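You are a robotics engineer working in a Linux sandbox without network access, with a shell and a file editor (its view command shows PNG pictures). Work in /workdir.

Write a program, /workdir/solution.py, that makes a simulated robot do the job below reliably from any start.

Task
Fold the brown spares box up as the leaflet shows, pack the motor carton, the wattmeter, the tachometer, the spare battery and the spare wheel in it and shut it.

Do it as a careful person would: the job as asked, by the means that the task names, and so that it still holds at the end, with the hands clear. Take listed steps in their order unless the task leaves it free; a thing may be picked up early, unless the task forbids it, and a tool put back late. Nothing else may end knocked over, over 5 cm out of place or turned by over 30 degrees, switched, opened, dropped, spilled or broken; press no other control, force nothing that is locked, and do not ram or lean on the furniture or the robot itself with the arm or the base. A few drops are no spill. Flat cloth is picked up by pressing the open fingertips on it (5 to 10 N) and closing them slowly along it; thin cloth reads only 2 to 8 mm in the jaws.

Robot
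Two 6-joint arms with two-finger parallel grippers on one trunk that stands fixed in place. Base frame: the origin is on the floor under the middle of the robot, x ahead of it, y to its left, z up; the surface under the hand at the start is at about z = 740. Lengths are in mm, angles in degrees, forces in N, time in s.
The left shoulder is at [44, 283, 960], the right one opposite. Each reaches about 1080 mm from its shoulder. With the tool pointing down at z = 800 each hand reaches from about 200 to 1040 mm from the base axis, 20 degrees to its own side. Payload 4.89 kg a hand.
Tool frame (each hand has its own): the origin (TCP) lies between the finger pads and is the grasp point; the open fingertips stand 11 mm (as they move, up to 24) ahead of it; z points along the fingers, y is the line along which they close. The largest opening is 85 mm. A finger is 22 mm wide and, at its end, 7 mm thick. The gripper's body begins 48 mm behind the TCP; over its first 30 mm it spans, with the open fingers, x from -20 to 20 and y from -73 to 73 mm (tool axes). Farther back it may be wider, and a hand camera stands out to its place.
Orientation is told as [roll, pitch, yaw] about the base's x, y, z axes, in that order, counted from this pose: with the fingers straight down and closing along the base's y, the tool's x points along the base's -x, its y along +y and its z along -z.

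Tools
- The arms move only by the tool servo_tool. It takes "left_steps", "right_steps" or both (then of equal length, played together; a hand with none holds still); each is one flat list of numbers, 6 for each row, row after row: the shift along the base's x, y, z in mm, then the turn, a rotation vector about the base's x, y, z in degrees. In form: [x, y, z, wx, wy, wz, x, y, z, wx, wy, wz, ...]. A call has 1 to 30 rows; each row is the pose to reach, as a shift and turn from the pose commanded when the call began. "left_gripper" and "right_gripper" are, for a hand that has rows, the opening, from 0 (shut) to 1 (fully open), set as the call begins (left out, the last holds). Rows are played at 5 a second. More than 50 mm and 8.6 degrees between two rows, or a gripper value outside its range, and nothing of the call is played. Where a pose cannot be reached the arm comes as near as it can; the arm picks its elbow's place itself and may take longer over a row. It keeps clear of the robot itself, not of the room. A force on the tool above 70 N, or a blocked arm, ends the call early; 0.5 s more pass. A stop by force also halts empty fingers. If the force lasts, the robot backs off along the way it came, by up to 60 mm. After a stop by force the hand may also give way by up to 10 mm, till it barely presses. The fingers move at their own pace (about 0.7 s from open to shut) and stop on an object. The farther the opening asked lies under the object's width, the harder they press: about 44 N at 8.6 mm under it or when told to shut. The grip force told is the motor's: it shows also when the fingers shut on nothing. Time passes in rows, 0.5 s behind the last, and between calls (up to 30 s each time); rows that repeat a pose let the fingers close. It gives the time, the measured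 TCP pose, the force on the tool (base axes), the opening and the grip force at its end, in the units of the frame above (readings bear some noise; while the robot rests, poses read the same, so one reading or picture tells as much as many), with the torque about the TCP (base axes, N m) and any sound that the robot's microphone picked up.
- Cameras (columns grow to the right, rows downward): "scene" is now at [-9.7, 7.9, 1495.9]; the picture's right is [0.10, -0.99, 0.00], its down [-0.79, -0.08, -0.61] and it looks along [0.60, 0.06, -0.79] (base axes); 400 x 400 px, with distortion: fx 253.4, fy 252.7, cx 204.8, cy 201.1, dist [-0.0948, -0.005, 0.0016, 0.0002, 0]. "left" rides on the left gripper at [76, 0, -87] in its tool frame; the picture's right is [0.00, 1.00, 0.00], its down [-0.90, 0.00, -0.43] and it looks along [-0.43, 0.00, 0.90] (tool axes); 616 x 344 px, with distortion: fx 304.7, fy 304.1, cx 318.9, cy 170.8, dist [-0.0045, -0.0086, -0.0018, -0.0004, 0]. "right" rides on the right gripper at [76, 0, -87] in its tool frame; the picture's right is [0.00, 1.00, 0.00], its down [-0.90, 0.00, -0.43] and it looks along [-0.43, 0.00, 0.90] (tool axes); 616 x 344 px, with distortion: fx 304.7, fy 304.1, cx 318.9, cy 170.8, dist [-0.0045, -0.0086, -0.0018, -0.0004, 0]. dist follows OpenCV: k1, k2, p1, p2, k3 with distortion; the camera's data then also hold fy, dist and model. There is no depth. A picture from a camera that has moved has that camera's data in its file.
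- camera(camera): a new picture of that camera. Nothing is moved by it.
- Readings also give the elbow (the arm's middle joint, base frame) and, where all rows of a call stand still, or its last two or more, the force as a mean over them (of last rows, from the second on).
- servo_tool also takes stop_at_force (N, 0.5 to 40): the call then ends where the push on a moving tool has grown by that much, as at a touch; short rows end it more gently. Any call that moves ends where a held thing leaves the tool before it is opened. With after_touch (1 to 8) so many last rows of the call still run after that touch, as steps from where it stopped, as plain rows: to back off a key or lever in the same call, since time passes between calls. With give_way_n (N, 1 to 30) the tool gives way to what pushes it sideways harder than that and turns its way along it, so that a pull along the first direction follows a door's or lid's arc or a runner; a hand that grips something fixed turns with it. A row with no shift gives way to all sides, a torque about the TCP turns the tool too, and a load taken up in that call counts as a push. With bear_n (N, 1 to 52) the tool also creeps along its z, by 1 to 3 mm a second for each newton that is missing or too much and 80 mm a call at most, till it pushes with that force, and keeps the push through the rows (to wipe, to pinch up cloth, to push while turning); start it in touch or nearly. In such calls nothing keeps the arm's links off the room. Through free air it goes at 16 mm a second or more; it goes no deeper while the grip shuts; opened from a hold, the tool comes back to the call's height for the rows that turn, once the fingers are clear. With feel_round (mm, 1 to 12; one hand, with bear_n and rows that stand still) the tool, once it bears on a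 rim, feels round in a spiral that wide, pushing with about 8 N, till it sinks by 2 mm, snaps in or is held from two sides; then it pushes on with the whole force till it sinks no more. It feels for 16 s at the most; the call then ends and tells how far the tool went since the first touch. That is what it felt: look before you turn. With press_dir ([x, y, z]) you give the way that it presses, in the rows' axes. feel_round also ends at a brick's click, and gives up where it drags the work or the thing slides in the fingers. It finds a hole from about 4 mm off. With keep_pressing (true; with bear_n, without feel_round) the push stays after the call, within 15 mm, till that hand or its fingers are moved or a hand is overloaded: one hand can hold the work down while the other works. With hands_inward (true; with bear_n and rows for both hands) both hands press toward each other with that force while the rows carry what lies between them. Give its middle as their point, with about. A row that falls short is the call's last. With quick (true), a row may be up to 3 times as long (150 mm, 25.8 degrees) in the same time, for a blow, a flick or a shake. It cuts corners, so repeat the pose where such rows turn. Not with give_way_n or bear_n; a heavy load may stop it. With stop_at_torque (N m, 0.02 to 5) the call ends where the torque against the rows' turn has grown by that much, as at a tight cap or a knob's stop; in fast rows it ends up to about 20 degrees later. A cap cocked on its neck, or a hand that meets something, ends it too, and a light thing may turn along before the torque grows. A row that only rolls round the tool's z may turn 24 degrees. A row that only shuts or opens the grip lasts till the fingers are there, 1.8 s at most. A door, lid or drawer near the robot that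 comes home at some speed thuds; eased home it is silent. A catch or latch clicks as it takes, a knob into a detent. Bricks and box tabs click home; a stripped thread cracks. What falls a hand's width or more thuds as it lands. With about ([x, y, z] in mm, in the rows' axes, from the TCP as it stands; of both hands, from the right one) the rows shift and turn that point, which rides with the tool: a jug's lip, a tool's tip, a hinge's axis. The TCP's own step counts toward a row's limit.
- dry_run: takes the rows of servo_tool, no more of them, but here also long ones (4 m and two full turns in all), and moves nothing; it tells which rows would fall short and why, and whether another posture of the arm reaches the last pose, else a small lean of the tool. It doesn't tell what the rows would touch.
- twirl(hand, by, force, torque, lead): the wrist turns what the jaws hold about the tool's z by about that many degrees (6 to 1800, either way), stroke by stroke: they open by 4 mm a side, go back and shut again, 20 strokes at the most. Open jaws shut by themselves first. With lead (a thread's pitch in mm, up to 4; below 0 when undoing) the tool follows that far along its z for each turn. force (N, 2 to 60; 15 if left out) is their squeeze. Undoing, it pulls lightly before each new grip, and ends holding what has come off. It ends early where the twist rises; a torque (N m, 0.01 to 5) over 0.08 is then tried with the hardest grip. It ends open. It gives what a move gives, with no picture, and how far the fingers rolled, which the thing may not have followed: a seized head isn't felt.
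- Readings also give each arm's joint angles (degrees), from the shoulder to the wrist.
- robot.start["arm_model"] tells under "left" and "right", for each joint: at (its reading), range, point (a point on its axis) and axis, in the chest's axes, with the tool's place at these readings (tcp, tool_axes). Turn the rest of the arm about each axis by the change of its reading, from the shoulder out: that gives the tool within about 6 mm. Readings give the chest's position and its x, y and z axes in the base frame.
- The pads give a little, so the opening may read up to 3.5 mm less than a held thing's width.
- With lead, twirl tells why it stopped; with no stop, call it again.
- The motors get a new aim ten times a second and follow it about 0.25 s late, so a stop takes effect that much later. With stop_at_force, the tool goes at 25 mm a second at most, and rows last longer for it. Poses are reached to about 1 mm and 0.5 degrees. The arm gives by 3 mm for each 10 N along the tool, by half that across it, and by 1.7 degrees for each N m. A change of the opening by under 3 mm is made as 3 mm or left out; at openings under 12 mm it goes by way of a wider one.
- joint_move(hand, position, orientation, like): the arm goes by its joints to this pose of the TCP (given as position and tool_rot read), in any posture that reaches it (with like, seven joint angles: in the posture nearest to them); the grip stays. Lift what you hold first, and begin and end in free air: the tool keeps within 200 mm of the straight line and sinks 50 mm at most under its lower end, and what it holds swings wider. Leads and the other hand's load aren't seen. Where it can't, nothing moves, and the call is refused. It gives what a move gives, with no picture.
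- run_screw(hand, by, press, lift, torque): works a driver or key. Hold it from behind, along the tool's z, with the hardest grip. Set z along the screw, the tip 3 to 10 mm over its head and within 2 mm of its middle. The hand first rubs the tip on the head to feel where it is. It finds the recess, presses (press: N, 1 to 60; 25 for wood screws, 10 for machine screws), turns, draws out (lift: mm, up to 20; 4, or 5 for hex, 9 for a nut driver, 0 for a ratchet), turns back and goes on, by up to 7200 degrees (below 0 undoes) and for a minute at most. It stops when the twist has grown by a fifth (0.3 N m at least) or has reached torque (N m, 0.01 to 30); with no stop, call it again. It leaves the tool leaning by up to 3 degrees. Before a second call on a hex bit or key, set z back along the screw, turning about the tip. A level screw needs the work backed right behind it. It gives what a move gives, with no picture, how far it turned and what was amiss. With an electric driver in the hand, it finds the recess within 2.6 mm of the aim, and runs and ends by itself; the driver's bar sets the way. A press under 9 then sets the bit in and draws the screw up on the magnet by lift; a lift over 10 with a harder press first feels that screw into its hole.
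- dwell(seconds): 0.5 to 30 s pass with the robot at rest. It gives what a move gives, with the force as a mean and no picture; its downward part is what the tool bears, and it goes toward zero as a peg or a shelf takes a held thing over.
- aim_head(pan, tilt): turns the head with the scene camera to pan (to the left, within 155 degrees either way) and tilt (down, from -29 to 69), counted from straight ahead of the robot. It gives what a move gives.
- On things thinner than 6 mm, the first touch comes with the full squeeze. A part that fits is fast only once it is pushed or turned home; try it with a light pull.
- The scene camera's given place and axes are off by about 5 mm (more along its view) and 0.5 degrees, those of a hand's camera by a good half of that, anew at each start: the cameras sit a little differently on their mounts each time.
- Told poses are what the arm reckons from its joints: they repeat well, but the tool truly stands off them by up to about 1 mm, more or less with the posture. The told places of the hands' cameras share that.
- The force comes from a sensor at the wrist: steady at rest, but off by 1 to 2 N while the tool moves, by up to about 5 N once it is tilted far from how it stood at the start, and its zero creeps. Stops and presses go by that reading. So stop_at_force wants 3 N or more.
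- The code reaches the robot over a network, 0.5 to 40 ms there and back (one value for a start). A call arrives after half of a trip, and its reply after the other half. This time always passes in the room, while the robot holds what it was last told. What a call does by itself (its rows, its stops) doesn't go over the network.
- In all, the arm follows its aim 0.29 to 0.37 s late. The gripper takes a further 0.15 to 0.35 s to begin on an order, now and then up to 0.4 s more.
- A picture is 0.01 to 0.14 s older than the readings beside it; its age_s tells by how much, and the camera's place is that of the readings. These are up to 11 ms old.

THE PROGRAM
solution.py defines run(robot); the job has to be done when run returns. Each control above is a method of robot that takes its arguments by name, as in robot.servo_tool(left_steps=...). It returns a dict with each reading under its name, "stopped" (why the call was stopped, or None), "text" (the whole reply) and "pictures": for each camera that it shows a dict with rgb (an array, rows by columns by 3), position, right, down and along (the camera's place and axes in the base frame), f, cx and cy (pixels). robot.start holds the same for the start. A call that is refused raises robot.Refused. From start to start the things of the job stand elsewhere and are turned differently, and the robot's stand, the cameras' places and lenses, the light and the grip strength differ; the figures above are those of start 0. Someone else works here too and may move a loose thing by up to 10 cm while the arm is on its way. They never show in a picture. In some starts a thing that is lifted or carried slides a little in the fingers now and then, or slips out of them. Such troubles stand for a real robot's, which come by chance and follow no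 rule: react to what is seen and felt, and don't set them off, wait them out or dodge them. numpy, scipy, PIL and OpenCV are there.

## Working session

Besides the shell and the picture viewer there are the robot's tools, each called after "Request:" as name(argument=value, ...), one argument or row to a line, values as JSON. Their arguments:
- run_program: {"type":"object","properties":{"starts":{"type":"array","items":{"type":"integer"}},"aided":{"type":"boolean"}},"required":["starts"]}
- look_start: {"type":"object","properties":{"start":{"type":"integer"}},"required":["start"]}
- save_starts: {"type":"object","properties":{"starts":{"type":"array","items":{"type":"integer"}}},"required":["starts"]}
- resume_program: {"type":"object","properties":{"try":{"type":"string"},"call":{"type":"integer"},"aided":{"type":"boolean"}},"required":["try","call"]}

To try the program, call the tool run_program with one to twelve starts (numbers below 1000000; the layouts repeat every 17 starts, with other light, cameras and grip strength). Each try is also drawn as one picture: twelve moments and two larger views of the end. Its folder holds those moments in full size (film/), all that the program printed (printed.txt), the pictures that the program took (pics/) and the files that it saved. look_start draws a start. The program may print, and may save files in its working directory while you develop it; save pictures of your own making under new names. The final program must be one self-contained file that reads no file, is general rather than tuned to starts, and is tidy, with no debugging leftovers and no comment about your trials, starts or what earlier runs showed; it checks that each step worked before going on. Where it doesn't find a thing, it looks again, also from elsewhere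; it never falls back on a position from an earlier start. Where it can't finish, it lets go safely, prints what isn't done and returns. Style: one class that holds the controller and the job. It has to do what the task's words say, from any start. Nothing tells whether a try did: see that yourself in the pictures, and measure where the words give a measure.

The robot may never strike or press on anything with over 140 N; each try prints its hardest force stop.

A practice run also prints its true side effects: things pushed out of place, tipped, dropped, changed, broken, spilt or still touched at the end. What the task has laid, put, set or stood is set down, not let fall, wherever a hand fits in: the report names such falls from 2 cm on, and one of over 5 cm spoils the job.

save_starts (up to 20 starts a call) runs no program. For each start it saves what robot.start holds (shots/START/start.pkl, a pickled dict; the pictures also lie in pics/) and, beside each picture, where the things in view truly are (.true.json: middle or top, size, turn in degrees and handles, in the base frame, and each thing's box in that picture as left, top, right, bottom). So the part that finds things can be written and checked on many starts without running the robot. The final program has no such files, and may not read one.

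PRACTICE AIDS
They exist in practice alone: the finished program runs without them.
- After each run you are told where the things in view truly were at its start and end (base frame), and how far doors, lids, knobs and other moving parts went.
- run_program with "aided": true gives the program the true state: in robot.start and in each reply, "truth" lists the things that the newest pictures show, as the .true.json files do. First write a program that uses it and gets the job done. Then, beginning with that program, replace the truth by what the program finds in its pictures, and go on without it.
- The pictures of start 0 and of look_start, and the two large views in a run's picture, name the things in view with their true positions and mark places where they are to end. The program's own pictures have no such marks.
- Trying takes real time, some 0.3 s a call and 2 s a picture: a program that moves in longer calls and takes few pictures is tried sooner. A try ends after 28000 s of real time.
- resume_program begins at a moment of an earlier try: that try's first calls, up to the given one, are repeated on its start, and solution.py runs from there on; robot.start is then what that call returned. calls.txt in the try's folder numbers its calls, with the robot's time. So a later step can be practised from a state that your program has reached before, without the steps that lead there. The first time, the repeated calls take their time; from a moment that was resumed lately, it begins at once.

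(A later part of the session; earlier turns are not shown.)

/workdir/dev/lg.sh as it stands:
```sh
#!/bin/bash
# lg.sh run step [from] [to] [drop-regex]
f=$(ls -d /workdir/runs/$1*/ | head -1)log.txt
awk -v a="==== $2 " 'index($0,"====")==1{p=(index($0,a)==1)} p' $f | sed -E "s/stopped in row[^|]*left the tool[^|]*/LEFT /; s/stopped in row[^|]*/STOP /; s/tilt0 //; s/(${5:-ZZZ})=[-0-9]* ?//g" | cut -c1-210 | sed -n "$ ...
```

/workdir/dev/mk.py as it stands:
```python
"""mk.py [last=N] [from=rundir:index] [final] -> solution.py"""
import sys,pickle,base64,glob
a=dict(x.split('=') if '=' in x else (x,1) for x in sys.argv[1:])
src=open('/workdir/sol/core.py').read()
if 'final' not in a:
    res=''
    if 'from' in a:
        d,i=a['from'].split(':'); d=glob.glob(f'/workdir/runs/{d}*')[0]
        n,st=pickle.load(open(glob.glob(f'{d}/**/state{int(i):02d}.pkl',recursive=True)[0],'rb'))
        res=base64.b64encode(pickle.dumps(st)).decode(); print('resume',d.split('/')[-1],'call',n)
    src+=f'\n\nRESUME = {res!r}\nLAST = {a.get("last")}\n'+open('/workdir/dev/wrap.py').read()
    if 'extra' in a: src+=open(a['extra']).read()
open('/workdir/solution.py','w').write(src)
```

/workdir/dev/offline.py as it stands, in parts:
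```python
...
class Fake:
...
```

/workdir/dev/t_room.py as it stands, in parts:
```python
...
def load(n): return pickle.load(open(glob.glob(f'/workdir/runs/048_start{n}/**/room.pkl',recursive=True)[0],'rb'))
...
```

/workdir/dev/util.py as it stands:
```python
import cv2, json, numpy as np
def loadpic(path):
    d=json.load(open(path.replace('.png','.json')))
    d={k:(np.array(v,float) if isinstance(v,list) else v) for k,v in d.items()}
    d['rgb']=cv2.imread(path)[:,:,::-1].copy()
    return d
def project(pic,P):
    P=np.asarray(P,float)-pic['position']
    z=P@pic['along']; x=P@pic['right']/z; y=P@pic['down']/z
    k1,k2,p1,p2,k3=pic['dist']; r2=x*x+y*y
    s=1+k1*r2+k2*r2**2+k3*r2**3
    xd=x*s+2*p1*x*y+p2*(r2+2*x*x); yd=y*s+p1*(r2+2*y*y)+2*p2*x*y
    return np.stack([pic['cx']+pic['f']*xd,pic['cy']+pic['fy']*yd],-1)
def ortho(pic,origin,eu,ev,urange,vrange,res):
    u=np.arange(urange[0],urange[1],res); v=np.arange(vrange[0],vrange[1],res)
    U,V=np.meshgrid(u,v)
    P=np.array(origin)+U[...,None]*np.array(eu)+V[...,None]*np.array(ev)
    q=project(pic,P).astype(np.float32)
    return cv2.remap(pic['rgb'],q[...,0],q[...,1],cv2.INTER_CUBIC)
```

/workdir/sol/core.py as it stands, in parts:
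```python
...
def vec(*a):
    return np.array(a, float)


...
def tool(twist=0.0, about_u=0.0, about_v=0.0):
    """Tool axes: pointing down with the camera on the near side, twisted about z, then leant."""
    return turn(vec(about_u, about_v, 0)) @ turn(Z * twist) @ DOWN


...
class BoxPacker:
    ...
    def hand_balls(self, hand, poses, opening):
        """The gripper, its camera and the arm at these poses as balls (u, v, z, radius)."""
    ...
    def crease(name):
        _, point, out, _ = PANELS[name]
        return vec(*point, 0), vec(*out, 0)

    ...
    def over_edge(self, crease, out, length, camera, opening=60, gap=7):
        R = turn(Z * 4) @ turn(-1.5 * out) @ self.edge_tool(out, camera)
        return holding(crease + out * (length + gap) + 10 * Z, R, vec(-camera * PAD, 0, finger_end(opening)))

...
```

```bash
cd /workdir; ls runs/049_start14/pics | tail -22; cat dev/mont.py; python3 - <<'E'
import json,glob
d=json.load(open('/workdir/shots/14/pics/000_scene.true.json'))
for t in (d if isinstance(d,list) else d.get('things',d)):
    if 'battery' in t['name'] or t['name']=='brown spares box': print(t)
E
grep -n "SPARES" runs/049_start14/log.txt | grep batt | cut -c1-200
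```

```text
365_left.json
365_left.png
375_left.json
375_left.png
377_left.json
377_left.png
385_left.json
385_left.png
394_left.json
394_left.png
396_left.json
396_left.png
402_left.json
402_left.png
410_left.json
410_left.png
412_left.json
412_left.png
414_left.json
414_left.png
429_right.json
429_right.png
import sys,glob,cv2,numpy as np,os
# usage: mont.py run_dir cols scale item...   item: substring/glob of pic names, or index range a:b over all pics
d=sys.argv[1]; 
if not os.path.isdir(d): d=sorted(glob.glob(f'/workdir/runs/{int(d):03d}_*'))[0]
cols=int(sys.argv[2]); sc=float(sys.argv[3])
allf=sorted(f for f in glob.glob(d+'/pics/*.png') if not os.path.basename(f).startswith('000'))
fs=[]
for a in sys.argv[4:] or [':']:
    if ':' in a:
        i,j=a.split(':'); fs+=allf[int(i) if i else None:int(j) if j else None]
    else: fs+=[f for f in allf if a in os.path.basename(f)]
ims=[]
for f in fs:
    im=cv2.imread(f)
    if im.shape[0]==400: im=cv2.resize(im[90:313],(616,344),interpolation=cv2.INTER_CUBIC)
    im=cv2.convertScaleAbs(im,alpha=1.3)
    im=cv2.resize(im,None,fx=sc,fy=sc,interpolation=cv2.INTER_CUBIC if sc>1 else cv2.INTER_AREA)
    cv2.putText(im,os.path.basename(f)[:-4],(4,14),0,0.5,(0,255,255),1); ims.append(im)
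while len(ims)%cols: ims.append(np.zeros_like(ims[0]))
cv2.imwrite('/workdir/pics/m.png',np.vstack([np.hstack(ims[i:i+cols]) for i in range(0,len(ims),cols)]))
print([os.path.basename(f)[:-4] for f in allf])
{'name': 'brown spares box', 'centre': [628.0, -81.0, 756.0], 'size': [183.0, 193.0, 3.0], 'yaw': -180.0, 'tilt': 0, 'foot_top_z': [755.0, 758.0], 'box': [218, 231, 273, 273]}
{'name': 'spare battery', 'centre': [820.0, 174.0, 757.0], 'size': [88.0, 34.0, 22.0], 'yaw': 91.0, 'tilt': 90, 'foot_top_z': [740.0, 774.0], 'box': [177, 208, 197, 217]}
29:    SPARES batt[197.7 251.3]e[ 3.7 -3.2  0.1] whee[-80.  257.7]e[ -0.1   1.5 -48. ]
30:    SPARES cart[ 90.1 355.7]e[-0.6  1.5  0.2] watt[ -0.5 355. ]e[-1.1  1.3  0.2] batt[198.5 253.1]e[ 4.4 -1.4 -0.1]
355:    SPARES watt[-10.9 358.9]e[-0.5  1.8  0.3] tach[-100.9  359.8]e[-0.5  1.   0.1] batt[188.1 246.2]e[ 7.7 -9.1 -0.4] whee[-86.9 258.9]e[  4.4  -1.6 -23.1]
405:    SPARES batt[180.5 252.9]e[ 0.1 -2.3  0.1]
419:    SPARES batt[181.4 204.1]e[-0.1 -4.  -0.3]
423:    SPARES batt[181.3 205.2]e[-0.2 -2.9 -0.5]
441:    SPARES cart[-49.7  32.8]e[-0.8 -0.2 -0.1] watt[ 57.9 -50.6]e[ 0.6  0.7 -0.5] tach[-57.7 -49.5]e[-1.   0.4 -0.6] batt[ -3.8 -52.9]e[-0.2 -5.9 -0.4]
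463:    SPARES cart[-50.2  32.1]e[-1.4 -0.6  0.2] watt[ 57.9 -51. ]e[0.3 0.4 0.9] tach[-57.7 -50.6]e[-1.3 -0.4 -0.1] batt[ -3.8 -53.4]e[-0.3 -6.2 -0.9] whee[30.  45.2]e[ -0.5   2.1 -11.2]
468:    SPARES cart[-49.8  32.1]e[-1.1 -0.5  0.2] watt[ 57.8 -50.9]e[0.2 0.7 0.2] tach[-57.7 -51. ]e[-1.2 -0.8 -0.1] batt[ -3.8 -53.9]e[-0.3 -6.7  0.7] whee[30.1 45.3]e[ -0.5   2.2 -58.9]
```

```bash
cd /workdir; python3 dev/mk.py
```

```text
(no output)
```

Request:
run_program(
  starts=[16,1,8,10,12,15],
  aided=true,
)

```text
start 16: the program ran to its end; ended at 752 s after 340 calls; force stops 2, the hardest at 93 N; side effects: none; picture: runs/050_start16/film.png
truly, at the start (base frame, mm): brown spares box middle [470.0, -579.0, 756.0], turned 135.0 degrees; motor carton middle [783.0, -392.0, 766.0], turned -135.0 degrees; brown spares box inside top [468.0, -580.0, 758.0], turned 135.0 degrees; wattmeter middle [719.0, -329.0, 765.0], turned -135.0 degrees; tachometer middle [655.0, -265.0, 765.0], turned -135.0 degrees; spare battery middle [721.0, -535.0, 766.0], turned 131.0 degrees; spare wheel middle [593.0, -342.0, 763.0], turned -135.0 degrees; brown spares box back wall middle [383.0, -666.0, 756.0], turned to -0.0 degrees (shut 90.0, open 0.0); brown spares box right side middle [386.0, -495.0, 756.0], turned to 0.0 degrees (shut 90.0, open 0.0); brown spares box right back ear middle [300.0, -582.0, 756.0], turned to 0.0 degrees (shut 90.0, open 0.0); packing board middle [437.0, -605.0, 747.0], turned -135.0 degrees; brown spares box left side middle [553.0, -662.0, 756.0], turned to 0.0 degrees (shut 90.0, open 0.0); brown spares box left back ear middle [467.0, -749.0, 756.0], turned to 0.0 degrees (shut 90.0, open 0.0); brown spares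 box lid middle [299.0, -750.0, 756.0], turned to 0.0 degrees (shut 90.0, open 0.0); brown spares box front wall middle [557.0, -492.0, 756.0], turned to -0.0 degrees (shut 90.0, open 0.0); brown spares box right front ear middle [473.0, -409.0, 756.0], turned to -0.0 degrees (shut 90.0, open 0.0)
truly, at the end (base frame, mm): brown spares box middle [509.0, -379.0, 756.0], turned 162.0 degrees; motor carton middle [783.0, -393.0, 766.0], turned -135.0 degrees; wattmeter middle [720.0, -329.0, 765.0], turned -135.0 degrees; tachometer middle [88.0, -825.0, 765.0], turned -135.0 degrees; spare wheel middle [165.0, -904.0, 763.0], turned -165.0 degrees; brown spares box right back ear middle [420.0, -450.0, 783.0], turned to 85.4 degrees (shut 90.0, open 0.0); brown spares box right lid wing middle [351.0, -584.0, 777.0], turned to 92.6 degrees (shut 90.0, open 0.0); brown spares box back wall middle [471.0, -496.0, 756.0], turned to 0.0 degrees (shut 90.0, open 0.0); brown spares box lid middle [434.0, -608.0, 757.0], turned to 0.0 degrees (shut 90.0, open 0.0); packing board middle [437.0, -605.0, 747.0], turned -135.0 degrees; brown spares box left back ear middle [539.0, -490.0, 783.0], turned to 83.7 degrees (shut 90.0, open 0.0); brown spares box left lid wing middle [513.0, -638.0, 777.0], turned to 95.5 degrees (shut 90.0, open 0.0); brown spares box right side middle [422.0, -350.0, 783.0], turned to 89.8 degrees (shut 90.0, open 0.0); brown spares box lid flap middle [398.0, -715.0, 757.0], turned to 1.3 degrees (shut 90.0, open 0.0); brown spares box left side middle [597.0, -407.0, 783.0], turned to 89.1 degrees (shut 90.0, open 0.0); brown spares box wall top middle [539.0, -290.0, 810.0], turned to 89.0 degrees (shut 90.0, open 0.0)
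truly, parts that move: brown spares box back wall turns from 90 (shut) to 0 (open) degrees: -0 at the start, -0.4 to 0.2 on the way, 0 at the end; brown spares box right side turns from 90 (shut) to 0 (open) degrees: 0 at the start, 0 to 146.7 on the way, 89.8 at the end; brown spares box right back ear turns from 90 (shut) to 0 (open) degrees: 0 at the start, -27.9 to 149.9 on the way, 85.4 at the end; brown spares box left side turns from 90 (shut) to 0 (open) degrees: 0 at the start, 0 to 147.2 on the way, 89.1 at the end; brown spares box left back ear turns from 90 (shut) to 0 (open) degrees: 0 at the start, -29.2 to 147 on the way, 83.7 at the end; brown spares box lid turns from 90 (shut) to 0 (open) degrees: 0 at the start, -0.1 to 17.1 on the way, 0 at the end; brown spares box front wall turns from 90 (shut) to 0 (open) degrees: -0 at the start, -0 to 93 on the way, 89.5 at the end; brown spares box right front ear turns from 90 (shut) to 0 (open) degrees: -0 at the start, -27.9 to 149.9 on the way, 89.6 at the end
Trying to make way for the walls: the tachometer was not gripped squarely.
Trying to fold the flap: the left hand fell short of its goal.
Trying to fold the flap: the right hand was stopped in row 10 (left hand): the force on the tool passed its limit at 93 N (the readings are from after the stop) (hand on the other arm); the commanded pose is now the measured one.
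Trying to fold the flap: the left hand fell short of its goal.
Trying to fold the flap: the right hand was stopped in row 10 (left hand): the force on the tool passed its limit at 84 N (the readings are from after the stop) (hand on the other arm); the commanded pose is now the measured one.
Not done: fold the flap, stand the lid up, pack the motor carton, pack the wattmeter, pack the tachometer, spread the meters, pack the spare battery, pack the spare wheel, check the packing, shut the lid.
t=752

start 1: the program ran to its end; ended at 860 s after 381 calls; force stops 0; side effects: none; picture: runs/050_start1/film.png
truly, at the start (base frame, mm): brown spares box middle [640.0, -114.0, 756.0], turned 179.0 degrees; motor carton middle [733.0, 239.0, 766.0], turned -91.0 degrees; brown spares box inside top [640.0, -115.0, 758.0], turned 179.0 degrees; wattmeter middle [643.0, 240.0, 765.0], turned -91.0 degrees; tachometer middle [553.0, 240.0, 765.0], turned -91.0 degrees; spare battery middle [736.0, 128.0, 766.0], turned -178.0 degrees; spare wheel middle [562.0, 142.0, 763.0], turned -91.0 degrees; brown spares box right side middle [522.0, -113.0, 756.0], turned to 0.0 degrees (shut 90.0, open 0.0); brown spares box right back ear middle [521.0, -235.0, 756.0], turned to 0.0 degrees (shut 90.0, open 0.0); packing board middle [635.0, -155.0, 747.0], turned -91.0 degrees; brown spares box back wall middle [639.0, -237.0, 756.0], turned to -0.0 degrees (shut 90.0, open 0.0); brown spares box right front ear middle [523.0, 10.0, 756.0], turned to -0.0 degrees (shut 90.0, open 0.0); brown spares box front wall middle [641.0, 10.0, 756.0], turned to -0.0 degrees (shut 90.0, open 0.0); brown spares box right lid wing middle [530.0, -358.0, 756.0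], turned to 0.0 degrees (shut 90.0, open 0.0); brown spares box wall top middle [641.0, 39.0, 756.0], turned to -0.0 degrees (shut 90.0, open 0.0); brown spares box left side middle [758.0, -115.0, 756.0], turned to 0.0 degrees (shut 90.0, open 0.0)
truly, at the end (base frame, mm): brown spares box middle [659.0, -120.0, 756.0], turned 179.0 degrees; motor carton middle [613.0, -90.0, 769.0], turned 0.0 degrees; brown spares box inside top [659.0, -122.0, 758.0], turned 179.0 degrees; wattmeter middle [716.0, -173.0, 768.0], turned 91.0 degrees; tachometer middle [601.0, -171.0, 768.0], turned 88.0 degrees; spare battery middle [659.0, -167.0, 769.0], turned 89.0 degrees; spare wheel middle [691.0, -78.0, 766.0], turned -123.0 degrees; brown spares box wall top middle [660.0, -27.0, 810.0], turned to 84.8 degrees (shut 90.0, open 0.0); brown spares box lid middle [659.0, -127.0, 808.0], turned to 92.7 degrees (shut 90.0, open 0.0); brown spares box front wall middle [661.0, -23.0, 783.0], turned to 89.5 degrees (shut 90.0, open 0.0); brown spares box inner wall middle [660.0, -30.0, 784.0], turned to 94.4 degrees (shut 90.0, open 0.0); brown spares box lid flap middle [660.0, -35.0, 784.0], turned to 87.2 degrees (shut 90.0, open 0.0); brown spares box left lid wing middle [744.0, -125.0, 787.0], turned to 94.3 degrees (shut 90.0, open 0.0); brown spares box right lid wing middle [573.0, -122.0, 787.0], turned to 94.0 degrees (shut 90.0, open 0.0); brown spares box left side middle [751.0, -122.0, 783.0], turned to 89.4 degrees (shut 90.0, open 0.0); brown spares box right side middle [567.0, -119.0, 783.0], turned to 89.4 degrees (shut 90.0, open 0.0)
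truly, parts that move: brown spares box right side turns from 90 (shut) to 0 (open) degrees: 0 at the start, 0 to 147 on the way, 89.4 at the end; brown spares box right back ear turns from 90 (shut) to 0 (open) degrees: 0 at the start, -28.3 to 148.1 on the way, 84.5 at the end; brown spares box back wall turns from 90 (shut) to 0 (open) degrees: -0 at the start, -0 to 90.5 on the way, 36 at the end; brown spares box right front ear turns from 90 (shut) to 0 (open) degrees: -0 at the start, -28.4 to 145.9 on the way, 89.6 at the end; brown spares box front wall turns from 90 (shut) to 0 (open) degrees: -0 at the start, -0 to 93 on the way, 89.5 at the end; brown spares box right lid wing turns from 90 (shut) to 0 (open) degrees: 0 at the start, 0 to 160.9 on the way, 94 at the end; brown spares box wall top turns from 90 (shut) to 0 (open) degrees: -0 at the start, -0 to 85.7 on the way, 84.8 at the end; brown spares box left side turns from 90 (shut) to 0 (open) degrees: 0 at the start, 0 to 146.3 on the way, 89.4 at the end
The box is folded, packed and shut.
t=860

start 8: the program ran to its end; ended at 820 s after 380 calls; force stops 0; side effects: none; picture: runs/050_start8/film.png
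truly, at the start (base frame, mm): brown spares box middle [639.0, -103.0, 756.0], turned 178.0 degrees; motor carton middle [738.0, 248.0, 766.0], turned -92.0 degrees; brown spares box inside top [639.0, -105.0, 758.0], turned 178.0 degrees; wattmeter middle [648.0, 250.0, 765.0], turned -92.0 degrees; tachometer middle [558.0, 252.0, 765.0], turned -92.0 degrees; spare battery middle [756.0, 137.0, 766.0], turned -21.0 degrees; spare wheel middle [566.0, 154.0, 763.0], turned -92.0 degrees; brown spares box right side middle [521.0, -100.0, 756.0], turned to 0.0 degrees (shut 90.0, open 0.0); brown spares box right back ear middle [518.0, -223.0, 756.0], turned to 0.0 degrees (shut 90.0, open 0.0); packing board middle [633.0, -145.0, 747.0], turned -92.0 degrees; brown spares box back wall middle [636.0, -226.0, 756.0], turned to -0.0 degrees (shut 90.0, open 0.0); brown spares box right front ear middle [524.0, 22.0, 756.0], turned to -0.0 degrees (shut 90.0, open 0.0); brown spares box inner wall middle [644.0, 79.0, 756.0], turned to 0.0 degrees (shut 90.0, open 0.0); brown spares box front wall middle [642.0, 20.0, 756.0], turned to -0.0 degrees (shut 90.0, open 0.0); brown spares box wall top middle [643.0, 50.0, 756.0], turned to -0.0 degrees (shut 90.0, open 0.0); brown spares box left side middle [757.0, -106.0, 756.0], turned to 0.0 degrees (shut 90.0, open 0.0)
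truly, at the end (base frame, mm): brown spares box middle [657.0, -108.0, 756.0], turned 179.0 degrees; motor carton middle [610.0, -71.0, 769.0], turned 179.0 degrees; brown spares box inside top [657.0, -109.0, 758.0], turned 179.0 degrees; wattmeter middle [716.0, -159.0, 768.0], turned -90.0 degrees; tachometer middle [601.0, -155.0, 768.0], turned -92.0 degrees; spare battery middle [658.0, -153.0, 769.0], turned -92.0 degrees; spare wheel middle [690.0, -65.0, 766.0], turned -123.0 degrees; brown spares box wall top middle [659.0, -14.0, 810.0], turned to 84.3 degrees (shut 90.0, open 0.0); brown spares box lid middle [657.0, -115.0, 807.0], turned to 93.6 degrees (shut 90.0, open 0.0); brown spares box front wall middle [659.0, -11.0, 783.0], turned to 89.5 degrees (shut 90.0, open 0.0); brown spares box inner wall middle [659.0, -18.0, 784.0], turned to 94.9 degrees (shut 90.0, open 0.0); brown spares box lid flap middle [659.0, -23.0, 783.0], turned to 86.3 degrees (shut 90.0, open 0.0); brown spares box left lid wing middle [743.0, -114.0, 786.0], turned to 94.4 degrees (shut 90.0, open 0.0); brown spares box right lid wing middle [572.0, -110.0, 786.0], turned to 93.6 degrees (shut 90.0, open 0.0); brown spares box left side middle [749.0, -110.0, 783.0], turned to 89.5 degrees (shut 90.0, open 0.0); brown spares box right side middle [566.0, -106.0, 783.0], turned to 89.5 degrees (shut 90.0, open 0.0)
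truly, parts that move: brown spares box right side turns from 90 (shut) to 0 (open) degrees: 0 at the start, 0 to 147 on the way, 89.5 at the end; brown spares box right back ear turns from 90 (shut) to 0 (open) degrees: 0 at the start, -28.4 to 146.8 on the way, 84.4 at the end; brown spares box back wall turns from 90 (shut) to 0 (open) degrees: -0 at the start, -0.1 to 90.5 on the way, 35.9 at the end; brown spares box right front ear turns from 90 (shut) to 0 (open) degrees: -0 at the start, -28.5 to 145.1 on the way, 89.6 at the end; brown spares box inner wall turns from 90 (shut) to 0 (open) degrees: 0 at the start, 0 to 122.1 on the way, 94.9 at the end; brown spares box front wall turns from 90 (shut) to 0 (open) degrees: -0 at the start, -0 to 92.9 on the way, 89.5 at the end; brown spares box wall top turns from 90 (shut) to 0 (open) degrees: -0 at the start, -0 to 84.7 on the way, 84.3 at the end; brown spares box left side turns from 90 (shut) to 0 (open) degrees: 0 at the start, 0 to 145.6 on the way, 89.5 at the end
Trying to fold and lock the front wall: the box has moved.
The box is folded, packed and shut.
t=820

start 10: the program ran to its end; ended at 856 s after 390 calls; force stops 0; side effects: none; picture: runs/050_start10/film.png
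truly, at the start (base frame, mm): brown spares box middle [639.0, -99.0, 756.0], turned -179.0 degrees; motor carton middle [726.0, 255.0, 766.0], turned -89.0 degrees; brown spares box inside top [639.0, -101.0, 758.0], turned -179.0 degrees; wattmeter middle [636.0, 254.0, 765.0], turned -89.0 degrees; tachometer middle [546.0, 253.0, 765.0], turned -89.0 degrees; spare battery middle [700.0, 160.0, 766.0], turned 1.0 degrees; spare wheel middle [557.0, 155.0, 763.0], turned -89.0 degrees; brown spares box back wall middle [640.0, -222.0, 756.0], turned to -0.0 degrees (shut 90.0, open 0.0); packing board middle [635.0, -141.0, 747.0], turned -89.0 degrees; brown spares box right back ear middle [522.0, -223.0, 756.0], turned to 0.0 degrees (shut 90.0, open 0.0); brown spares box left back ear middle [758.0, -221.0, 756.0], turned to 0.0 degrees (shut 90.0, open 0.0); brown spares box right side middle [521.0, -100.0, 756.0], turned to 0.0 degrees (shut 90.0, open 0.0); brown spares box left side middle [758.0, -98.0, 756.0], turned to 0.0 degrees (shut 90.0, open 0.0); brown spares box lid middle [642.0, -340.0, 756.0], turned to 0.0 degrees (shut 90.0, open 0.0); brown spares box right lid wing middle [534.0, -345.0, 756.0], turned to 0.0 degrees (shut 90.0, open 0.0); brown spares box left lid wing middle [749.0, -343.0, 756.0], turned to 0.0 degrees (shut 90.0, open 0.0)
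truly, at the end (base frame, mm): brown spares box middle [646.0, -130.0, 756.0], turned -179.0 degrees; motor carton middle [598.0, -101.0, 769.0], turned 1.0 degrees; brown spares box inside top [646.0, -131.0, 758.0], turned -179.0 degrees; wattmeter middle [706.0, -180.0, 768.0], turned 92.0 degrees; tachometer middle [592.0, -179.0, 768.0], turned -90.0 degrees; spare battery middle [647.0, -176.0, 769.0], turned -89.0 degrees; spare wheel middle [677.0, -85.0, 766.0], turned -119.0 degrees; brown spares box wall top middle [645.0, -36.0, 810.0], turned to 84.2 degrees (shut 90.0, open 0.0); brown spares box lid middle [646.0, -136.0, 807.0], turned to 92.8 degrees (shut 90.0, open 0.0); brown spares box front wall middle [645.0, -33.0, 783.0], turned to 89.5 degrees (shut 90.0, open 0.0); brown spares box inner wall middle [645.0, -40.0, 784.0], turned to 95.0 degrees (shut 90.0, open 0.0); brown spares box lid flap middle [645.0, -44.0, 782.0], turned to 87.2 degrees (shut 90.0, open 0.0); brown spares box left lid wing middle [731.0, -131.0, 786.0], turned to 96.0 degrees (shut 90.0, open 0.0); brown spares box right lid wing middle [561.0, -134.0, 786.0], turned to 94.1 degrees (shut 90.0, open 0.0); brown spares box left side middle [738.0, -128.0, 783.0], turned to 89.5 degrees (shut 90.0, open 0.0); brown spares box right side middle [554.0, -131.0, 783.0], turned to 89.5 degrees (shut 90.0, open 0.0)
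truly, parts that move: brown spares box back wall turns from 90 (shut) to 0 (open) degrees: -0 at the start, -0.1 to 90.5 on the way, 36.2 at the end; brown spares box right back ear turns from 90 (shut) to 0 (open) degrees: 0 at the start, -37 to 149.1 on the way, 84.9 at the end; brown spares box left back ear turns from 90 (shut) to 0 (open) degrees: 0 at the start, -27.9 to 148.6 on the way, 84.7 at the end; brown spares box right side turns from 90 (shut) to 0 (open) degrees: 0 at the start, 0 to 149 on the way, 89.5 at the end; brown spares box left side turns from 90 (shut) to 0 (open) degrees: 0 at the start, 0 to 146.7 on the way, 89.5 at the end; brown spares box lid turns from 90 (shut) to 0 (open) degrees: 0 at the start, -0.2 to 92.8 on the way, 92.8 at the end; brown spares box right lid wing turns from 90 (shut) to 0 (open) degrees: 0 at the start, 0 to 160.9 on the way, 94.1 at the end; brown spares box left lid wing turns from 90 (shut) to 0 (open) degrees: 0 at the start, 0 to 164.2 on the way, 96 at the end
The box is folded, packed and shut.
t=856

start 12: the program ran to its end; ended at 824 s after 373 calls; force stops 0; side effects: none; picture: runs/050_start12/film.png
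truly, at the start (base frame, mm): brown spares box middle [685.0, -106.0, 756.0], turned -179.0 degrees; motor carton middle [767.0, 249.0, 766.0], turned -89.0 degrees; brown spares box inside top [685.0, -108.0, 758.0], turned -179.0 degrees; wattmeter middle [677.0, 247.0, 765.0], turned -89.0 degrees; tachometer middle [587.0, 245.0, 765.0], turned -89.0 degrees; spare battery middle [794.0, 179.0, 766.0], turned 4.0 degrees; spare wheel middle [600.0, 147.0, 763.0], turned -89.0 degrees; brown spares box right side middle [567.0, -109.0, 756.0], turned to 0.0 degrees (shut 90.0, open 0.0); brown spares box right back ear middle [570.0, -231.0, 756.0], turned to 0.0 degrees (shut 90.0, open 0.0); packing board middle [681.0, -148.0, 747.0], turned -89.0 degrees; brown spares box right front ear middle [565.0, 14.0, 756.0], turned to -0.0 degrees (shut 90.0, open 0.0); brown spares box back wall middle [688.0, -229.0, 756.0], turned to -0.0 degrees (shut 90.0, open 0.0); brown spares box right lid wing middle [583.0, -353.0, 756.0], turned to 0.0 degrees (shut 90.0, open 0.0); brown spares box front wall middle [683.0, 17.0, 756.0], turned to -0.0 degrees (shut 90.0, open 0.0); brown spares box wall top middle [682.0, 47.0, 756.0], turned to -0.0 degrees (shut 90.0, open 0.0); brown spares box lid middle [691.0, -347.0, 756.0], turned to 0.0 degrees (shut 90.0, open 0.0)
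truly, at the end (base frame, mm): brown spares box middle [701.0, -111.0, 756.0], turned -178.0 degrees; motor carton middle [655.0, -80.0, 769.0], turned 2.0 degrees; brown spares box inside top [701.0, -113.0, 758.0], turned -178.0 degrees; wattmeter middle [760.0, -154.0, 768.0], turned 93.0 degrees; tachometer middle [644.0, -160.0, 768.0], turned 91.0 degrees; spare battery middle [703.0, -158.0, 769.0], turned -88.0 degrees; spare wheel middle [730.0, -66.0, 766.0], turned -120.0 degrees; brown spares box wall top middle [697.0, -18.0, 810.0], turned to 82.9 degrees (shut 90.0, open 0.0); brown spares box lid middle [701.0, -118.0, 808.0], turned to 93.4 degrees (shut 90.0, open 0.0); brown spares box front wall middle [697.0, -14.0, 783.0], turned to 89.5 degrees (shut 90.0, open 0.0); brown spares box inner wall middle [697.0, -22.0, 784.0], turned to 96.3 degrees (shut 90.0, open 0.0); brown spares box left lid wing middle [786.0, -112.0, 787.0], turned to 95.7 degrees (shut 90.0, open 0.0); brown spares box right lid wing middle [615.0, -119.0, 787.0], turned to 92.8 degrees (shut 90.0, open 0.0); brown spares box right side middle [609.0, -115.0, 783.0], turned to 89.5 degrees (shut 90.0, open 0.0); brown spares box left side middle [792.0, -107.0, 783.0], turned to 89.5 degrees (shut 90.0, open 0.0); brown spares box back wall middle [705.0, -209.0, 783.0], turned to 87.7 degrees (shut 90.0, open 0.0)
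truly, parts that move: brown spares box right side turns from 90 (shut) to 0 (open) degrees: 0 at the start, 0 to 146.1 on the way, 89.5 at the end; brown spares box right back ear turns from 90 (shut) to 0 (open) degrees: 0 at the start, -27.3 to 149.1 on the way, 84.9 at the end; brown spares box right front ear turns from 90 (shut) to 0 (open) degrees: -0 at the start, -27.4 to 148.4 on the way, 89.6 at the end; brown spares box back wall turns from 90 (shut) to 0 (open) degrees: -0 at the start, -0 to 90.5 on the way, 87.7 at the end; brown spares box right lid wing turns from 90 (shut) to 0 (open) degrees: 0 at the start, 0 to 158.9 on the way, 92.8 at the end; brown spares box front wall turns from 90 (shut) to 0 (open) degrees: -0 at the start, -0 to 93.2 on the way, 89.5 at the end; brown spares box wall top turns from 90 (shut) to 0 (open) degrees: -0 at the start, -0 to 84 on the way, 82.9 at the end; brown spares box lid turns from 90 (shut) to 0 (open) degrees: 0 at the start, -0.2 to 93.4 on the way, 93.4 at the end
The box is folded, packed and shut.
t=824

start 15: the program ran to its end; ended at 895 s after 400 calls; force stops 0; side effects: none; picture: runs/050_start15/film.png
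truly, at the start (base frame, mm): brown spares box middle [688.0, -113.0, 756.0], turned 180.0 degrees; motor carton middle [781.0, 240.0, 766.0], turned -90.0 degrees; brown spares box inside top [688.0, -115.0, 758.0], turned 180.0 degrees; wattmeter middle [691.0, 240.0, 765.0], turned -90.0 degrees; tachometer middle [601.0, 241.0, 765.0], turned -90.0 degrees; spare battery middle [847.0, 137.0, 766.0], turned -24.0 degrees; spare wheel middle [610.0, 143.0, 763.0], turned -90.0 degrees; brown spares box right back ear middle [569.0, -234.0, 756.0], turned to 0.0 degrees (shut 90.0, open 0.0); brown spares box right side middle [570.0, -112.0, 756.0], turned to 0.0 degrees (shut 90.0, open 0.0); brown spares box back wall middle [687.0, -236.0, 756.0], turned to -0.0 degrees (shut 90.0, open 0.0); packing board middle [683.0, -155.0, 747.0], turned -90.0 degrees; brown spares box right lid wing middle [578.0, -357.0, 756.0], turned to 0.0 degrees (shut 90.0, open 0.0); brown spares box lid middle [686.0, -354.0, 756.0], turned to 0.0 degrees (shut 90.0, open 0.0); brown spares box right front ear middle [571.0, 11.0, 756.0], turned to -0.0 degrees (shut 90.0, open 0.0); brown spares box front wall middle [689.0, 10.0, 756.0], turned to -0.0 degrees (shut 90.0, open 0.0); brown spares box left back ear middle [805.0, -236.0, 756.0], turned to 0.0 degrees (shut 90.0, open 0.0)
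truly, at the end (base frame, mm): brown spares box middle [663.0, -127.0, 756.0], turned -180.0 degrees; motor carton middle [617.0, -95.0, 769.0], turned 0.0 degrees; brown spares box inside top [663.0, -129.0, 758.0], turned -180.0 degrees; wattmeter middle [720.0, -175.0, 768.0], turned 91.0 degrees; tachometer middle [606.0, -173.0, 768.0], turned 89.0 degrees; spare battery middle [664.0, -174.0, 769.0], turned -90.0 degrees; spare wheel middle [694.0, -84.0, 766.0], turned -122.0 degrees; brown spares box wall top middle [663.0, -34.0, 810.0], turned to 87.0 degrees (shut 90.0, open 0.0); brown spares box lid middle [663.0, -134.0, 808.0], turned to 92.8 degrees (shut 90.0, open 0.0); brown spares box front wall middle [663.0, -30.0, 783.0], turned to 89.5 degrees (shut 90.0, open 0.0); brown spares box inner wall middle [663.0, -37.0, 784.0], turned to 92.3 degrees (shut 90.0, open 0.0); brown spares box lid flap middle [663.0, -42.0, 784.0], turned to 87.1 degrees (shut 90.0, open 0.0); brown spares box left lid wing middle [748.0, -131.0, 787.0], turned to 95.4 degrees (shut 90.0, open 0.0); brown spares box right lid wing middle [577.0, -131.0, 787.0], turned to 93.9 degrees (shut 90.0, open 0.0); brown spares box left side middle [754.0, -127.0, 783.0], turned to 89.4 degrees (shut 90.0, open 0.0); brown spares box right side middle [571.0, -127.0, 783.0], turned to 89.4 degrees (shut 90.0, open 0.0)
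truly, parts that move: brown spares box right back ear turns from 90 (shut) to 0 (open) degrees: 0 at the start, -36 to 147.8 on the way, 85 at the end; brown spares box right side turns from 90 (shut) to 0 (open) degrees: 0 at the start, 0 to 148.8 on the way, 89.4 at the end; brown spares box back wall turns from 90 (shut) to 0 (open) degrees: -0 at the start, -0.1 to 90.5 on the way, 35.9 at the end; brown spares box right lid wing turns from 90 (shut) to 0 (open) degrees: 0 at the start, 0 to 160.6 on the way, 93.9 at the end; brown spares box lid turns from 90 (shut) to 0 (open) degrees: 0 at the start, -0.1 to 92.8 on the way, 92.8 at the end; brown spares box right front ear turns from 90 (shut) to 0 (open) degrees: -0 at the start, -36 to 150.1 on the way, 89.6 at the end; brown spares box front wall turns from 90 (shut) to 0 (open) degrees: -0 at the start, -0 to 93.1 on the way, 89.5 at the end; brown spares box left back ear turns from 90 (shut) to 0 (open) degrees: 0 at the start, -25.2 to 147.7 on the way, 84.6 at the end
The box is folded, packed and shut.
t=895
```

```bash
cd /workdir; grep "====\|!!!!\|PIN\|PLACE" runs/050_start16/log.txt | cut -c1-150; dev/lg.sh 050_start16 17 1 60 | sed -E 's/\| .*//' | cut -c1-260
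```

```text
==== 0 find the blank (call 1)
==== 1 look for the lamp (call 18)
==== 2 fold the near side (call 23)
    PIN left [ 0.  85.  11.2] [  0.  -28.3 -28.3] strain 6
==== 3 make way for the far side (call 41)
==== 4 fold the far side (call 41)
    PIN left [-30.   65.   11.2] [  0.  -28.3 -28.3] strain -17
==== 5 make way for the walls (call 59)
    PLACE [ 479.7 -412.9  -18. ] by [-111.5  124.5] on board [-104.4  167.4] 27 ['spare battery', 'spare wheel', 'tachometer']
!!!! RuntimeError('the tachometer was not gripped squarely')
    PLACE [ 479.7 -412.9  -18. ] by [-111.5  124.5] on board [-104.4  167.4] 27 ['tachometer']
==== 6 learn the left camera (call 124)
==== 7 fold the near front ear (call 133)
    PIN right [  0.  -65.    5.4] [ 0. 20. -0.] strain -136
==== 8 fold the far front ear (call 146)
    PIN left [-22.5   0.   10.1] [  0.  -0. -40.] strain -88
==== 9 fold the near back ear (call 159)
    PIN left [ 0.  30.   5.4] [  0. -20.  -0.] strain -57
==== 10 fold the far back ear (call 173)
    PIN left [ 0.  30.   5.4] [  0. -20.  -0.] strain -57
==== 11 fold and lock the front wall (call 186)
    PIN right [  0.  -50.    5.4] [ 0. 20. -0.] strain -138
==== 12 make way for the lid (call 253)
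    PLACE [ 503.  -372.6  -18. ] by [ 9.6 47.1] on board [-116.4  212.4] 27 []
==== 13 fold the back wall (call 264)
    PIN left [ -7.5 -22.5   7.4] [-45. -20.  -0.] strain -54
==== 14 lay the lid back (call 280)
    PIN left [  0.  -25.    5.4] [  0. -20.  -0.] strain -47
==== 15 fold the near wing (call 286)
    PIN left [   0.  -188.8   11. ] [-90.  -38.6 -10.4] strain -0
==== 16 fold the far wing (call 304)
    PIN left [ -20.  -180.     9.2] [-90.  -29.   -7.8] strain 8
==== 17 fold the flap (call 323)
    PIN left [ -22.5 -215.    11.2] [  0.  -28.3 -28.3] strain 3
!!!! RuntimeError('the left hand fell short of its goal')
!!!! RuntimeError('the right hand was stopped in row 10 (left hand): the force on the tool passed its limit at 93 N (the readings are from after the s
    PIN left [ -22.5 -215.    11.2] [  0.  -28.3 -28.3] strain 3
!!!! RuntimeError('the left hand fell short of its goal')
!!!! RuntimeError('the right hand was stopped in row 10 (left hand): the force on the tool passed its limit at 84 N (the readings are from after the s
==== 17 fold the flap (call 323)
324 714.2 make_room      L tip[-59.2 259.6 169.9] F[ 0.4 -0.7  0.4] o0.0 
325 718.0 picture_from   R tip[-59.7 -90.1 220.3] F[ 0.7 -0.2 -0.6] o85.1 
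326 PIC right
    FIT [ 508.1 -376.7  -18.2] (201, 0) NBE=83 FBE=82 BW=1 L=-1 NW=94 FW=100 
    PIN left [ -22.5 -215.    11.2] [  0.  -28.3 -28.3] strain 3
327 722.7 hold_for       R tip[   0.5 -396.4    5.1] F[ 0.6 -0.4  0.1] o60.3 
328 726.1 pin            L tip[ -23.8 -205.    86.6] F[-0.3 -1.  -0.3] o0.0 left hand out of reach, approached as far as the arm can: row 12 (row 12: the arm would meet the other arm; sh 
!!!! RuntimeError('the left hand fell short of its goal')
329 727.5 lift_clear     R tip[   0.2 -395.8  110.1] F[ 0.4  0.1 -1. ] o60.3 
330 728.4 lift_clear     L tip[ -23.7 -204.8  103.6] F[-0.4 -1.2 -1.1] o0.0 left hand out of reach, approached as far as the arm can: row 1 (row 1: the arm would meet the other arm; shor 
331 729.3 make_room      L tip[ -23.6 -204.6  105.4] F[-0.4 -1.  -1.6] o0.0 left hand out of reach, approached as far as the arm can: row 1 (row 1: the arm would meet the other arm; shor 
332 732.2 picture_from   R tip[ -32.  -234.7  178.6] F[ 0.9 -8.6  8.1] o85.5 STOP 
!!!! RuntimeError('the right hand was STOP 
333 735.7 make_room      L tip[-61.  263.  172.6] F[ 1.  -0.6  0. ] o0.0 
334 738.3 picture_from   R tip[-60.8 -90.3 219.9] F[ 0.7 -0.4 -0.7] o85.1 
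335 PIC right
    FIT [ 508.1 -376.7  -18.2] (199, 0) NBE=83 FBE=82 BW=1 L=-1 NW=93 FW=100 
    PIN left [ -22.5 -215.    11.2] [  0.  -28.3 -28.3] strain 3
336 743.0 hold_for       R tip[   1.  -397.1    4.8] F[ 0.7 -0.2  0. ] o60.3 
337 746.1 pin            L tip[ -24.8 -202.6   86.9] F[-0.3 -1.1 -1.2] o0.0 left hand out of reach, approached as far as the arm can: row 12 (row 12: the arm would meet the other arm; sh 
!!!! RuntimeError('the left hand fell short of its goal')
338 747.5 lift_clear     R tip[   1.1 -397.1  110.2] F[ 0.8 -0.3 -0.8] o60.3 
339 748.4 lift_clear     L tip[ -24.6 -202.5  106. ] F[-0.2 -1.  -1.7] o0.0 left hand out of reach, approached as far as the arm can: row 1 (row 1: the arm would meet the other arm; shor 
340 749.3 make_room      L tip[ -24.4 -202.5  107.1] F[ 0.2 -1.1 -1.5] o0.0 left hand out of reach, approached as far as the arm can: row 1 (row 1: the arm would meet the other arm; shor 
341 752.1 picture_from   R tip[ -30.5 -236.8  178.3] F[ 0.3 -3.6  2. ] o85.5 STOP 
!!!! RuntimeError('the right hand was STOP 
```

View /workdir/runs/050_start16/film.png

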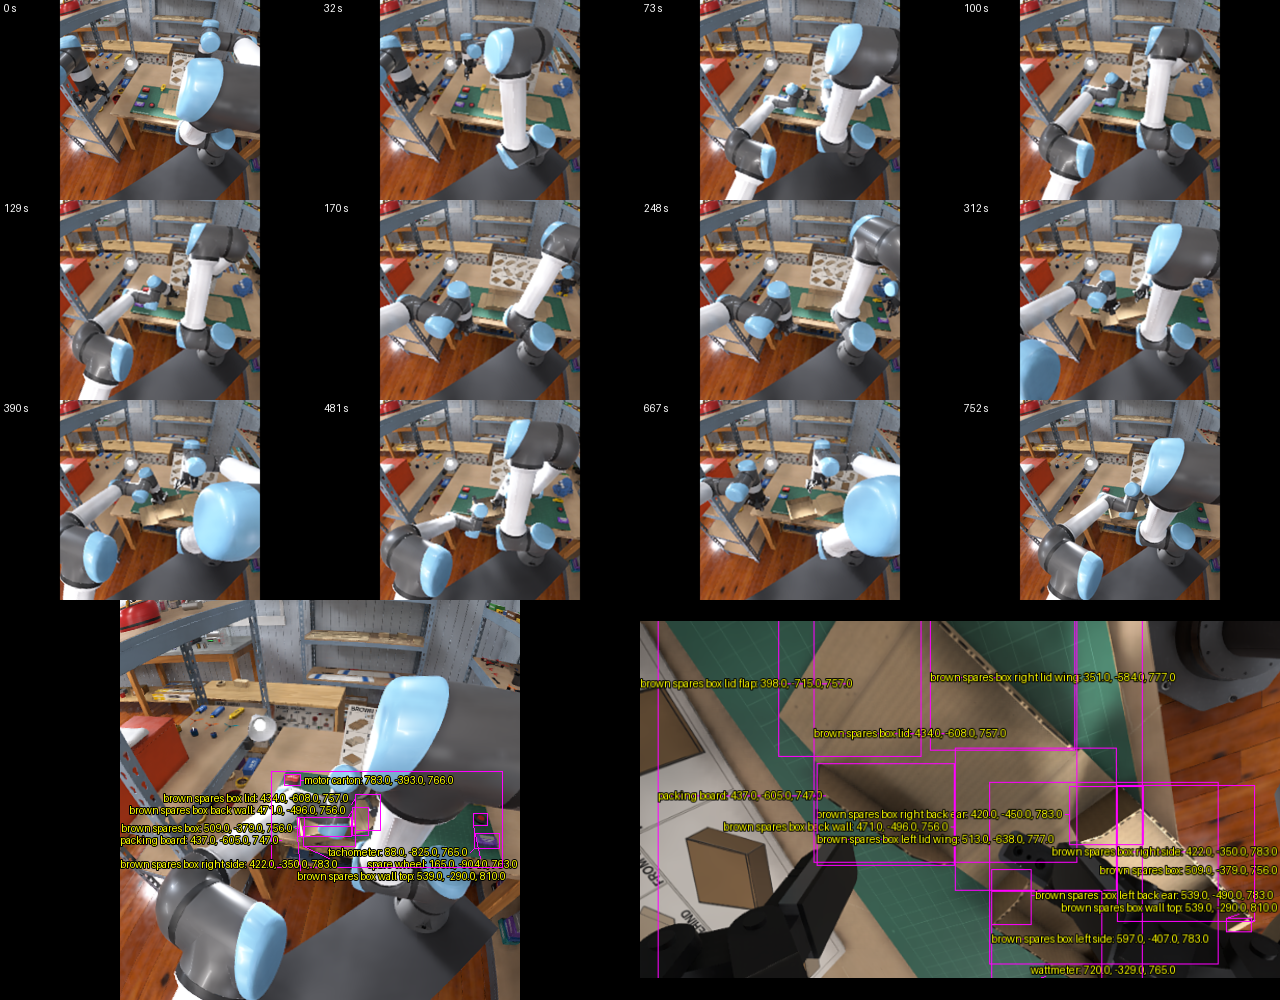

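```bash
cd /workdir; ls runs/050_start16 | head -40 | tr '\n' ' '; sed -n 325,333p runs/050_start16/calls.txt | cut -c1-400; grep -n "would meet" runs/050_start16/log.txt | head -2 | cut -c1-400; cat dev/offline.py; python3 - <<'E'
import pickle
s=pickle.load(open('/workdir/shots/16/start.pkl','rb'))
import pprint; pprint.pprint(s['arm_model'],width=200)
print({k:v for k,v in s.items() if 'joint' in k or 'elbow' in k or 'chest' in k or 'position' in k})
E
```

```text
calls.txt film film.png log.txt pics printed.txt solution.py state00.pkl state01.pkl state02.pkl state03.pkl state04.pkl state05.pkl state06.pkl state07.pkl state08.pkl state09.pkl state10.pkl state11.pkl state12.pkl state13.pkl state14.pkl state15.pkl state16.pkl state17.pkl 325 718.0 s camera
326 722.7 s servo_tool
327 726.1 s servo_tool
328 727.5 s servo_tool
329 728.4 s servo_tool
330 729.3 s servo_tool
331 732.2 s servo_tool
332 735.7 s servo_tool
333 738.3 s servo_tool
132: 98 215.5 pick_spare     R tip[-91.9 355.8  20.3] F[0.4 0.1 0.3] o62.2 right hand out of reach, approached as far as the arm can: row 3 (row 3: the arm would meet the other arm; sho | err[-0.2  1.1  0.1] tilt0 LFE=-13 LS=85 RFE=-12 RS=85
414:328 726.1 pin            L tip[ -23.8 -205.    86.6] F[-0.3 -1.  -0.3] o0.0 left hand out of reach, approached as far as the arm can: row 12 (row 12: the arm would meet the other arm; sh | err[-0.9  2.3 -0.2] tilt0 LBE=84 LLW=96 LF=1 RBE=85 RLW=93 RS=90
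import sys,glob,time,pickle,json; sys.path[:0]=['/workdir/dev','/workdir/sol']
from util import loadpic
from core import *
np.set_printoptions(precision=1,suppress=True,linewidth=200)
class Fake:
    class Refused(Exception): pass
    def __init__(s,n): s.start=pickle.load(open(f'/workdir/shots/{n}/start.pkl','rb'))
def truth(n):
    T={}
    for f in sorted(glob.glob(f'/workdir/shots/{n}/pics/*.true.json')):
        d=json.load(open(f))
        for t in (d if isinstance(d,list) else d.get('things',d.get('truth',[]))): T[t['name']]=t
    return T
def pic_of(b,f):
    cam=f.split('_')[-1][:-4]
    return b.picture(cam,{'pictures':{cam:loadpic(f)}})
{'left': {'at': [32.33, 11.51, 0.0, 83.87, 95.42, 89.95, 32.35],
          'axis': [[0.0, 0.0, -1.0], [0.5348, 0.845, 0.0], [0.0, 0.0, 0.0], [0.5348, 0.845, 0.0], [-0.5348, -0.845, 0.0], [0.845, -0.5348, 0.0006], [0.0, 0.0011, 1.0]],
          'point': [[60.0, 420.0, 0.0], [-13.8, 303.4, 0.0], [-13.8, 303.4, 0.0], [127.9, 368.7, 416.5], [457.7, 160.0, 379.7], [389.8, 52.7, 379.7], [474.3, -0.9, 279.7]],
          'range': [[-170.0, 170.0], [-95.0, 112.0], [0.0, 0.0], [2.0, 164.0], [-66.0, 273.0], [-170.0, 170.0], [-175.0, 175.0]],
          'slides': [False, False, False, False, False, False, False],
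          'tcp': [474.3, -1.1, 137.7],
          'tool_axes': [[-1.0, -0.0003, 0.0], [-0.0003, 1.0, -0.0011], [0.0, -0.0011, -1.0]]},
 'right': {'at': [-47.52, -20.22, 0.0, 115.43, 95.16, 90.08, -47.49],
           'axis': [[0.0, 0.0, 1.0], [0.7375, 0.6754, 0.0], [0.0, 0.0, 0.0], [0.7375, 0.6754, 0.0], [-0.7375, -0.6754, 0.0], [-0.6754, 0.7375, 0.0009], [-0.0016, -0.0003, -1.0]],
           'point': [[60.0, -420.0, 0.0], [161.8, -326.8, 0.0], [161.8, -326.8, 0.0], [-34.0, -307.0, 398.8], [229.6, -594.8, 363.2], [323.3, -509.1, 363.2], [390.7, -582.8, 263.1]],
           'range': [[-170.0, 170.0], [-95.0, 112.0], [0.0, 0.0], [2.0, 164.0], [-66.0, 273.0], [-170.0, 170.0], [-175.0, 175.0]],
           'slides': [False, False, False, False, False, False, False],
           'tcp': [390.4, -582.9, 121.1],
           'tool_axes': [[-1.0, 0.0004, 0.0016], [0.0004, 1.0, -0.0003], [-0.0016, -0.0003, -1.0]]}}
{'left_position': [474.3, -0.9, 1097.8], 'left_joint angles': [32.3, 11.5, 0.0, 83.9, 95.4, 89.9, 32.3], 'left_elbow': [127.9, 368.9, 1375.9], 'right_position': [390.3, -582.6, 1081.0], 'right_joint angles': [-47.5, -20.2, 0.0, 115.4, 95.2, 90.1, -47.5], 'right_elbow': [-33.9, -306.9, 1358.9], 'chest position': [-0.1, 0.1, 959.9], 'chest axes': [[1.0, 0.0, 0.0], [0.0, 1.0, 0.0], [0.0, 0.0, 1.0]]}
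```

```bash
cd /workdir; dev/lg.sh 050_start16 5 1 80 | sed -E 's/\| .*//' | grep -v "SPARES\|PIC" | sed -n 1,62p | cut -c1-200 | grep -n "L tip\|GRASP\|reach\|!!!!"; cat > dev/meet.py <<'E'
exec(open('/workdir/dev/offline.py').read())
b=BoxPacker(Fake(16))
def show(L,Rr,ol,orr):
    A=b.hand_balls('left',[L],ol); B=b.hand_balls('right',[Rr],orr)
    D=cdist(A[:,:3],B[:,:3])-A[:,3:]-B[:,3]
    for k in np.argsort(D.ravel())[:4]:
        i,j=np.unravel_index(k,D.shape); print(i,j,round(D[i,j]),A[i],B[j])
    print()
b.place=vec(508.1,-376.7,-18.2)
c,o=b.crease('flap')
show((vec(-23.8,-205,86.6),tool(0,-28.3,-28.3)),b.over_edge(c,o,45,1),0,60)
show((vec(-22.5,-215,11.2),tool(0,-28.3,-28.3)),b.over_edge(c,o,45,1),0,60)
show((vec(-22.5,-215,71.2),tool(0,-28.3,-28.3)),b.over_edge(c,o,45,1),0,60)
E
python3 dev/meet.py
```

```text
2: 60 136.5 make_room      L tip[-424.2  177.5  169.8] F[ 0.4 -0.3  0. ] o0.0 
8:    GRASP [145.9 209.5  85. ] [-2.7  0.  -0. ] room 61
10:    GRASP [141.3 209.2   4. ] [-4.1  0.  -0. ] room 38
20:    GRASP [-82.3 256.7  85. ] [-60.   0.  -0.] room 166
22:    GRASP [-82.7 257.    4. ] [-60.   0.  -0.] room 167
32:    GRASP [-92.5 355.3  85. ] [-90.1   0.   -0. ] room 112
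34:    GRASP [-91.9 355.4   4. ] [-90.   0.  -0.] room 112
37: 98 215.5 pick_spare     R tip[-91.9 355.8  20.3] F[0.4 0.1 0.3] o62.2 right hand out of reach, approached as far as the arm can: row 3 (row 3: the arm would meet the other arm; sho 
40:!!!! RuntimeError('the tachometer was not gripped squarely')
43:    GRASP [-91.9 355.4  85. ] [-90.   0.  -0.] room 112
45:    GRASP [-107.6  263.8   85. ] [-86.1   0.   -0. ] room 172
47:    GRASP [-107.9  264.2    4. ] [-86.3   0.   -0. ] room 180
17 27 36 [-144.8  -84.   290.3   60. ] [-275.3 -119.8  402.4   80. ]
18 27 72 [-199.7  -30.7  226.    60. ] [-275.3 -119.8  402.4   80. ]
9 18 74 [ -68.9 -202.9  173.5   25. ] [ -64.8 -326.9  272.6   60. ]
13 27 95 [-119.3 -109.5  247.4   45. ] [-275.3 -119.8  402.4   80. ]

17 27 91 [-143.5  -94.   214.9   60. ] [-275.3 -119.8  402.4   80. ]
9 16 117 [ -67.6 -212.9   98.1   25. ] [   1.4 -360.2  130.9   24. ]
9 18 123 [ -67.6 -212.9   98.1   25. ] [ -64.8 -326.9  272.6   60. ]
8 16 126 [ -56.9 -210.6   76.9   19. ] [   1.4 -360.2  130.9   24. ]

17 27 45 [-143.5  -94.   274.9   60. ] [-275.3 -119.8  402.4   80. ]
9 18 77 [ -67.6 -212.9  158.1   25. ] [ -64.8 -326.9  272.6   60. ]
18 27 82 [-198.   -40.3  210.6   60. ] [-275.3 -119.8  402.4   80. ]
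11 18 100 [ -81.6 -155.9  170.8   40. ] [ -64.8 -326.9  272.6   60. ]
```

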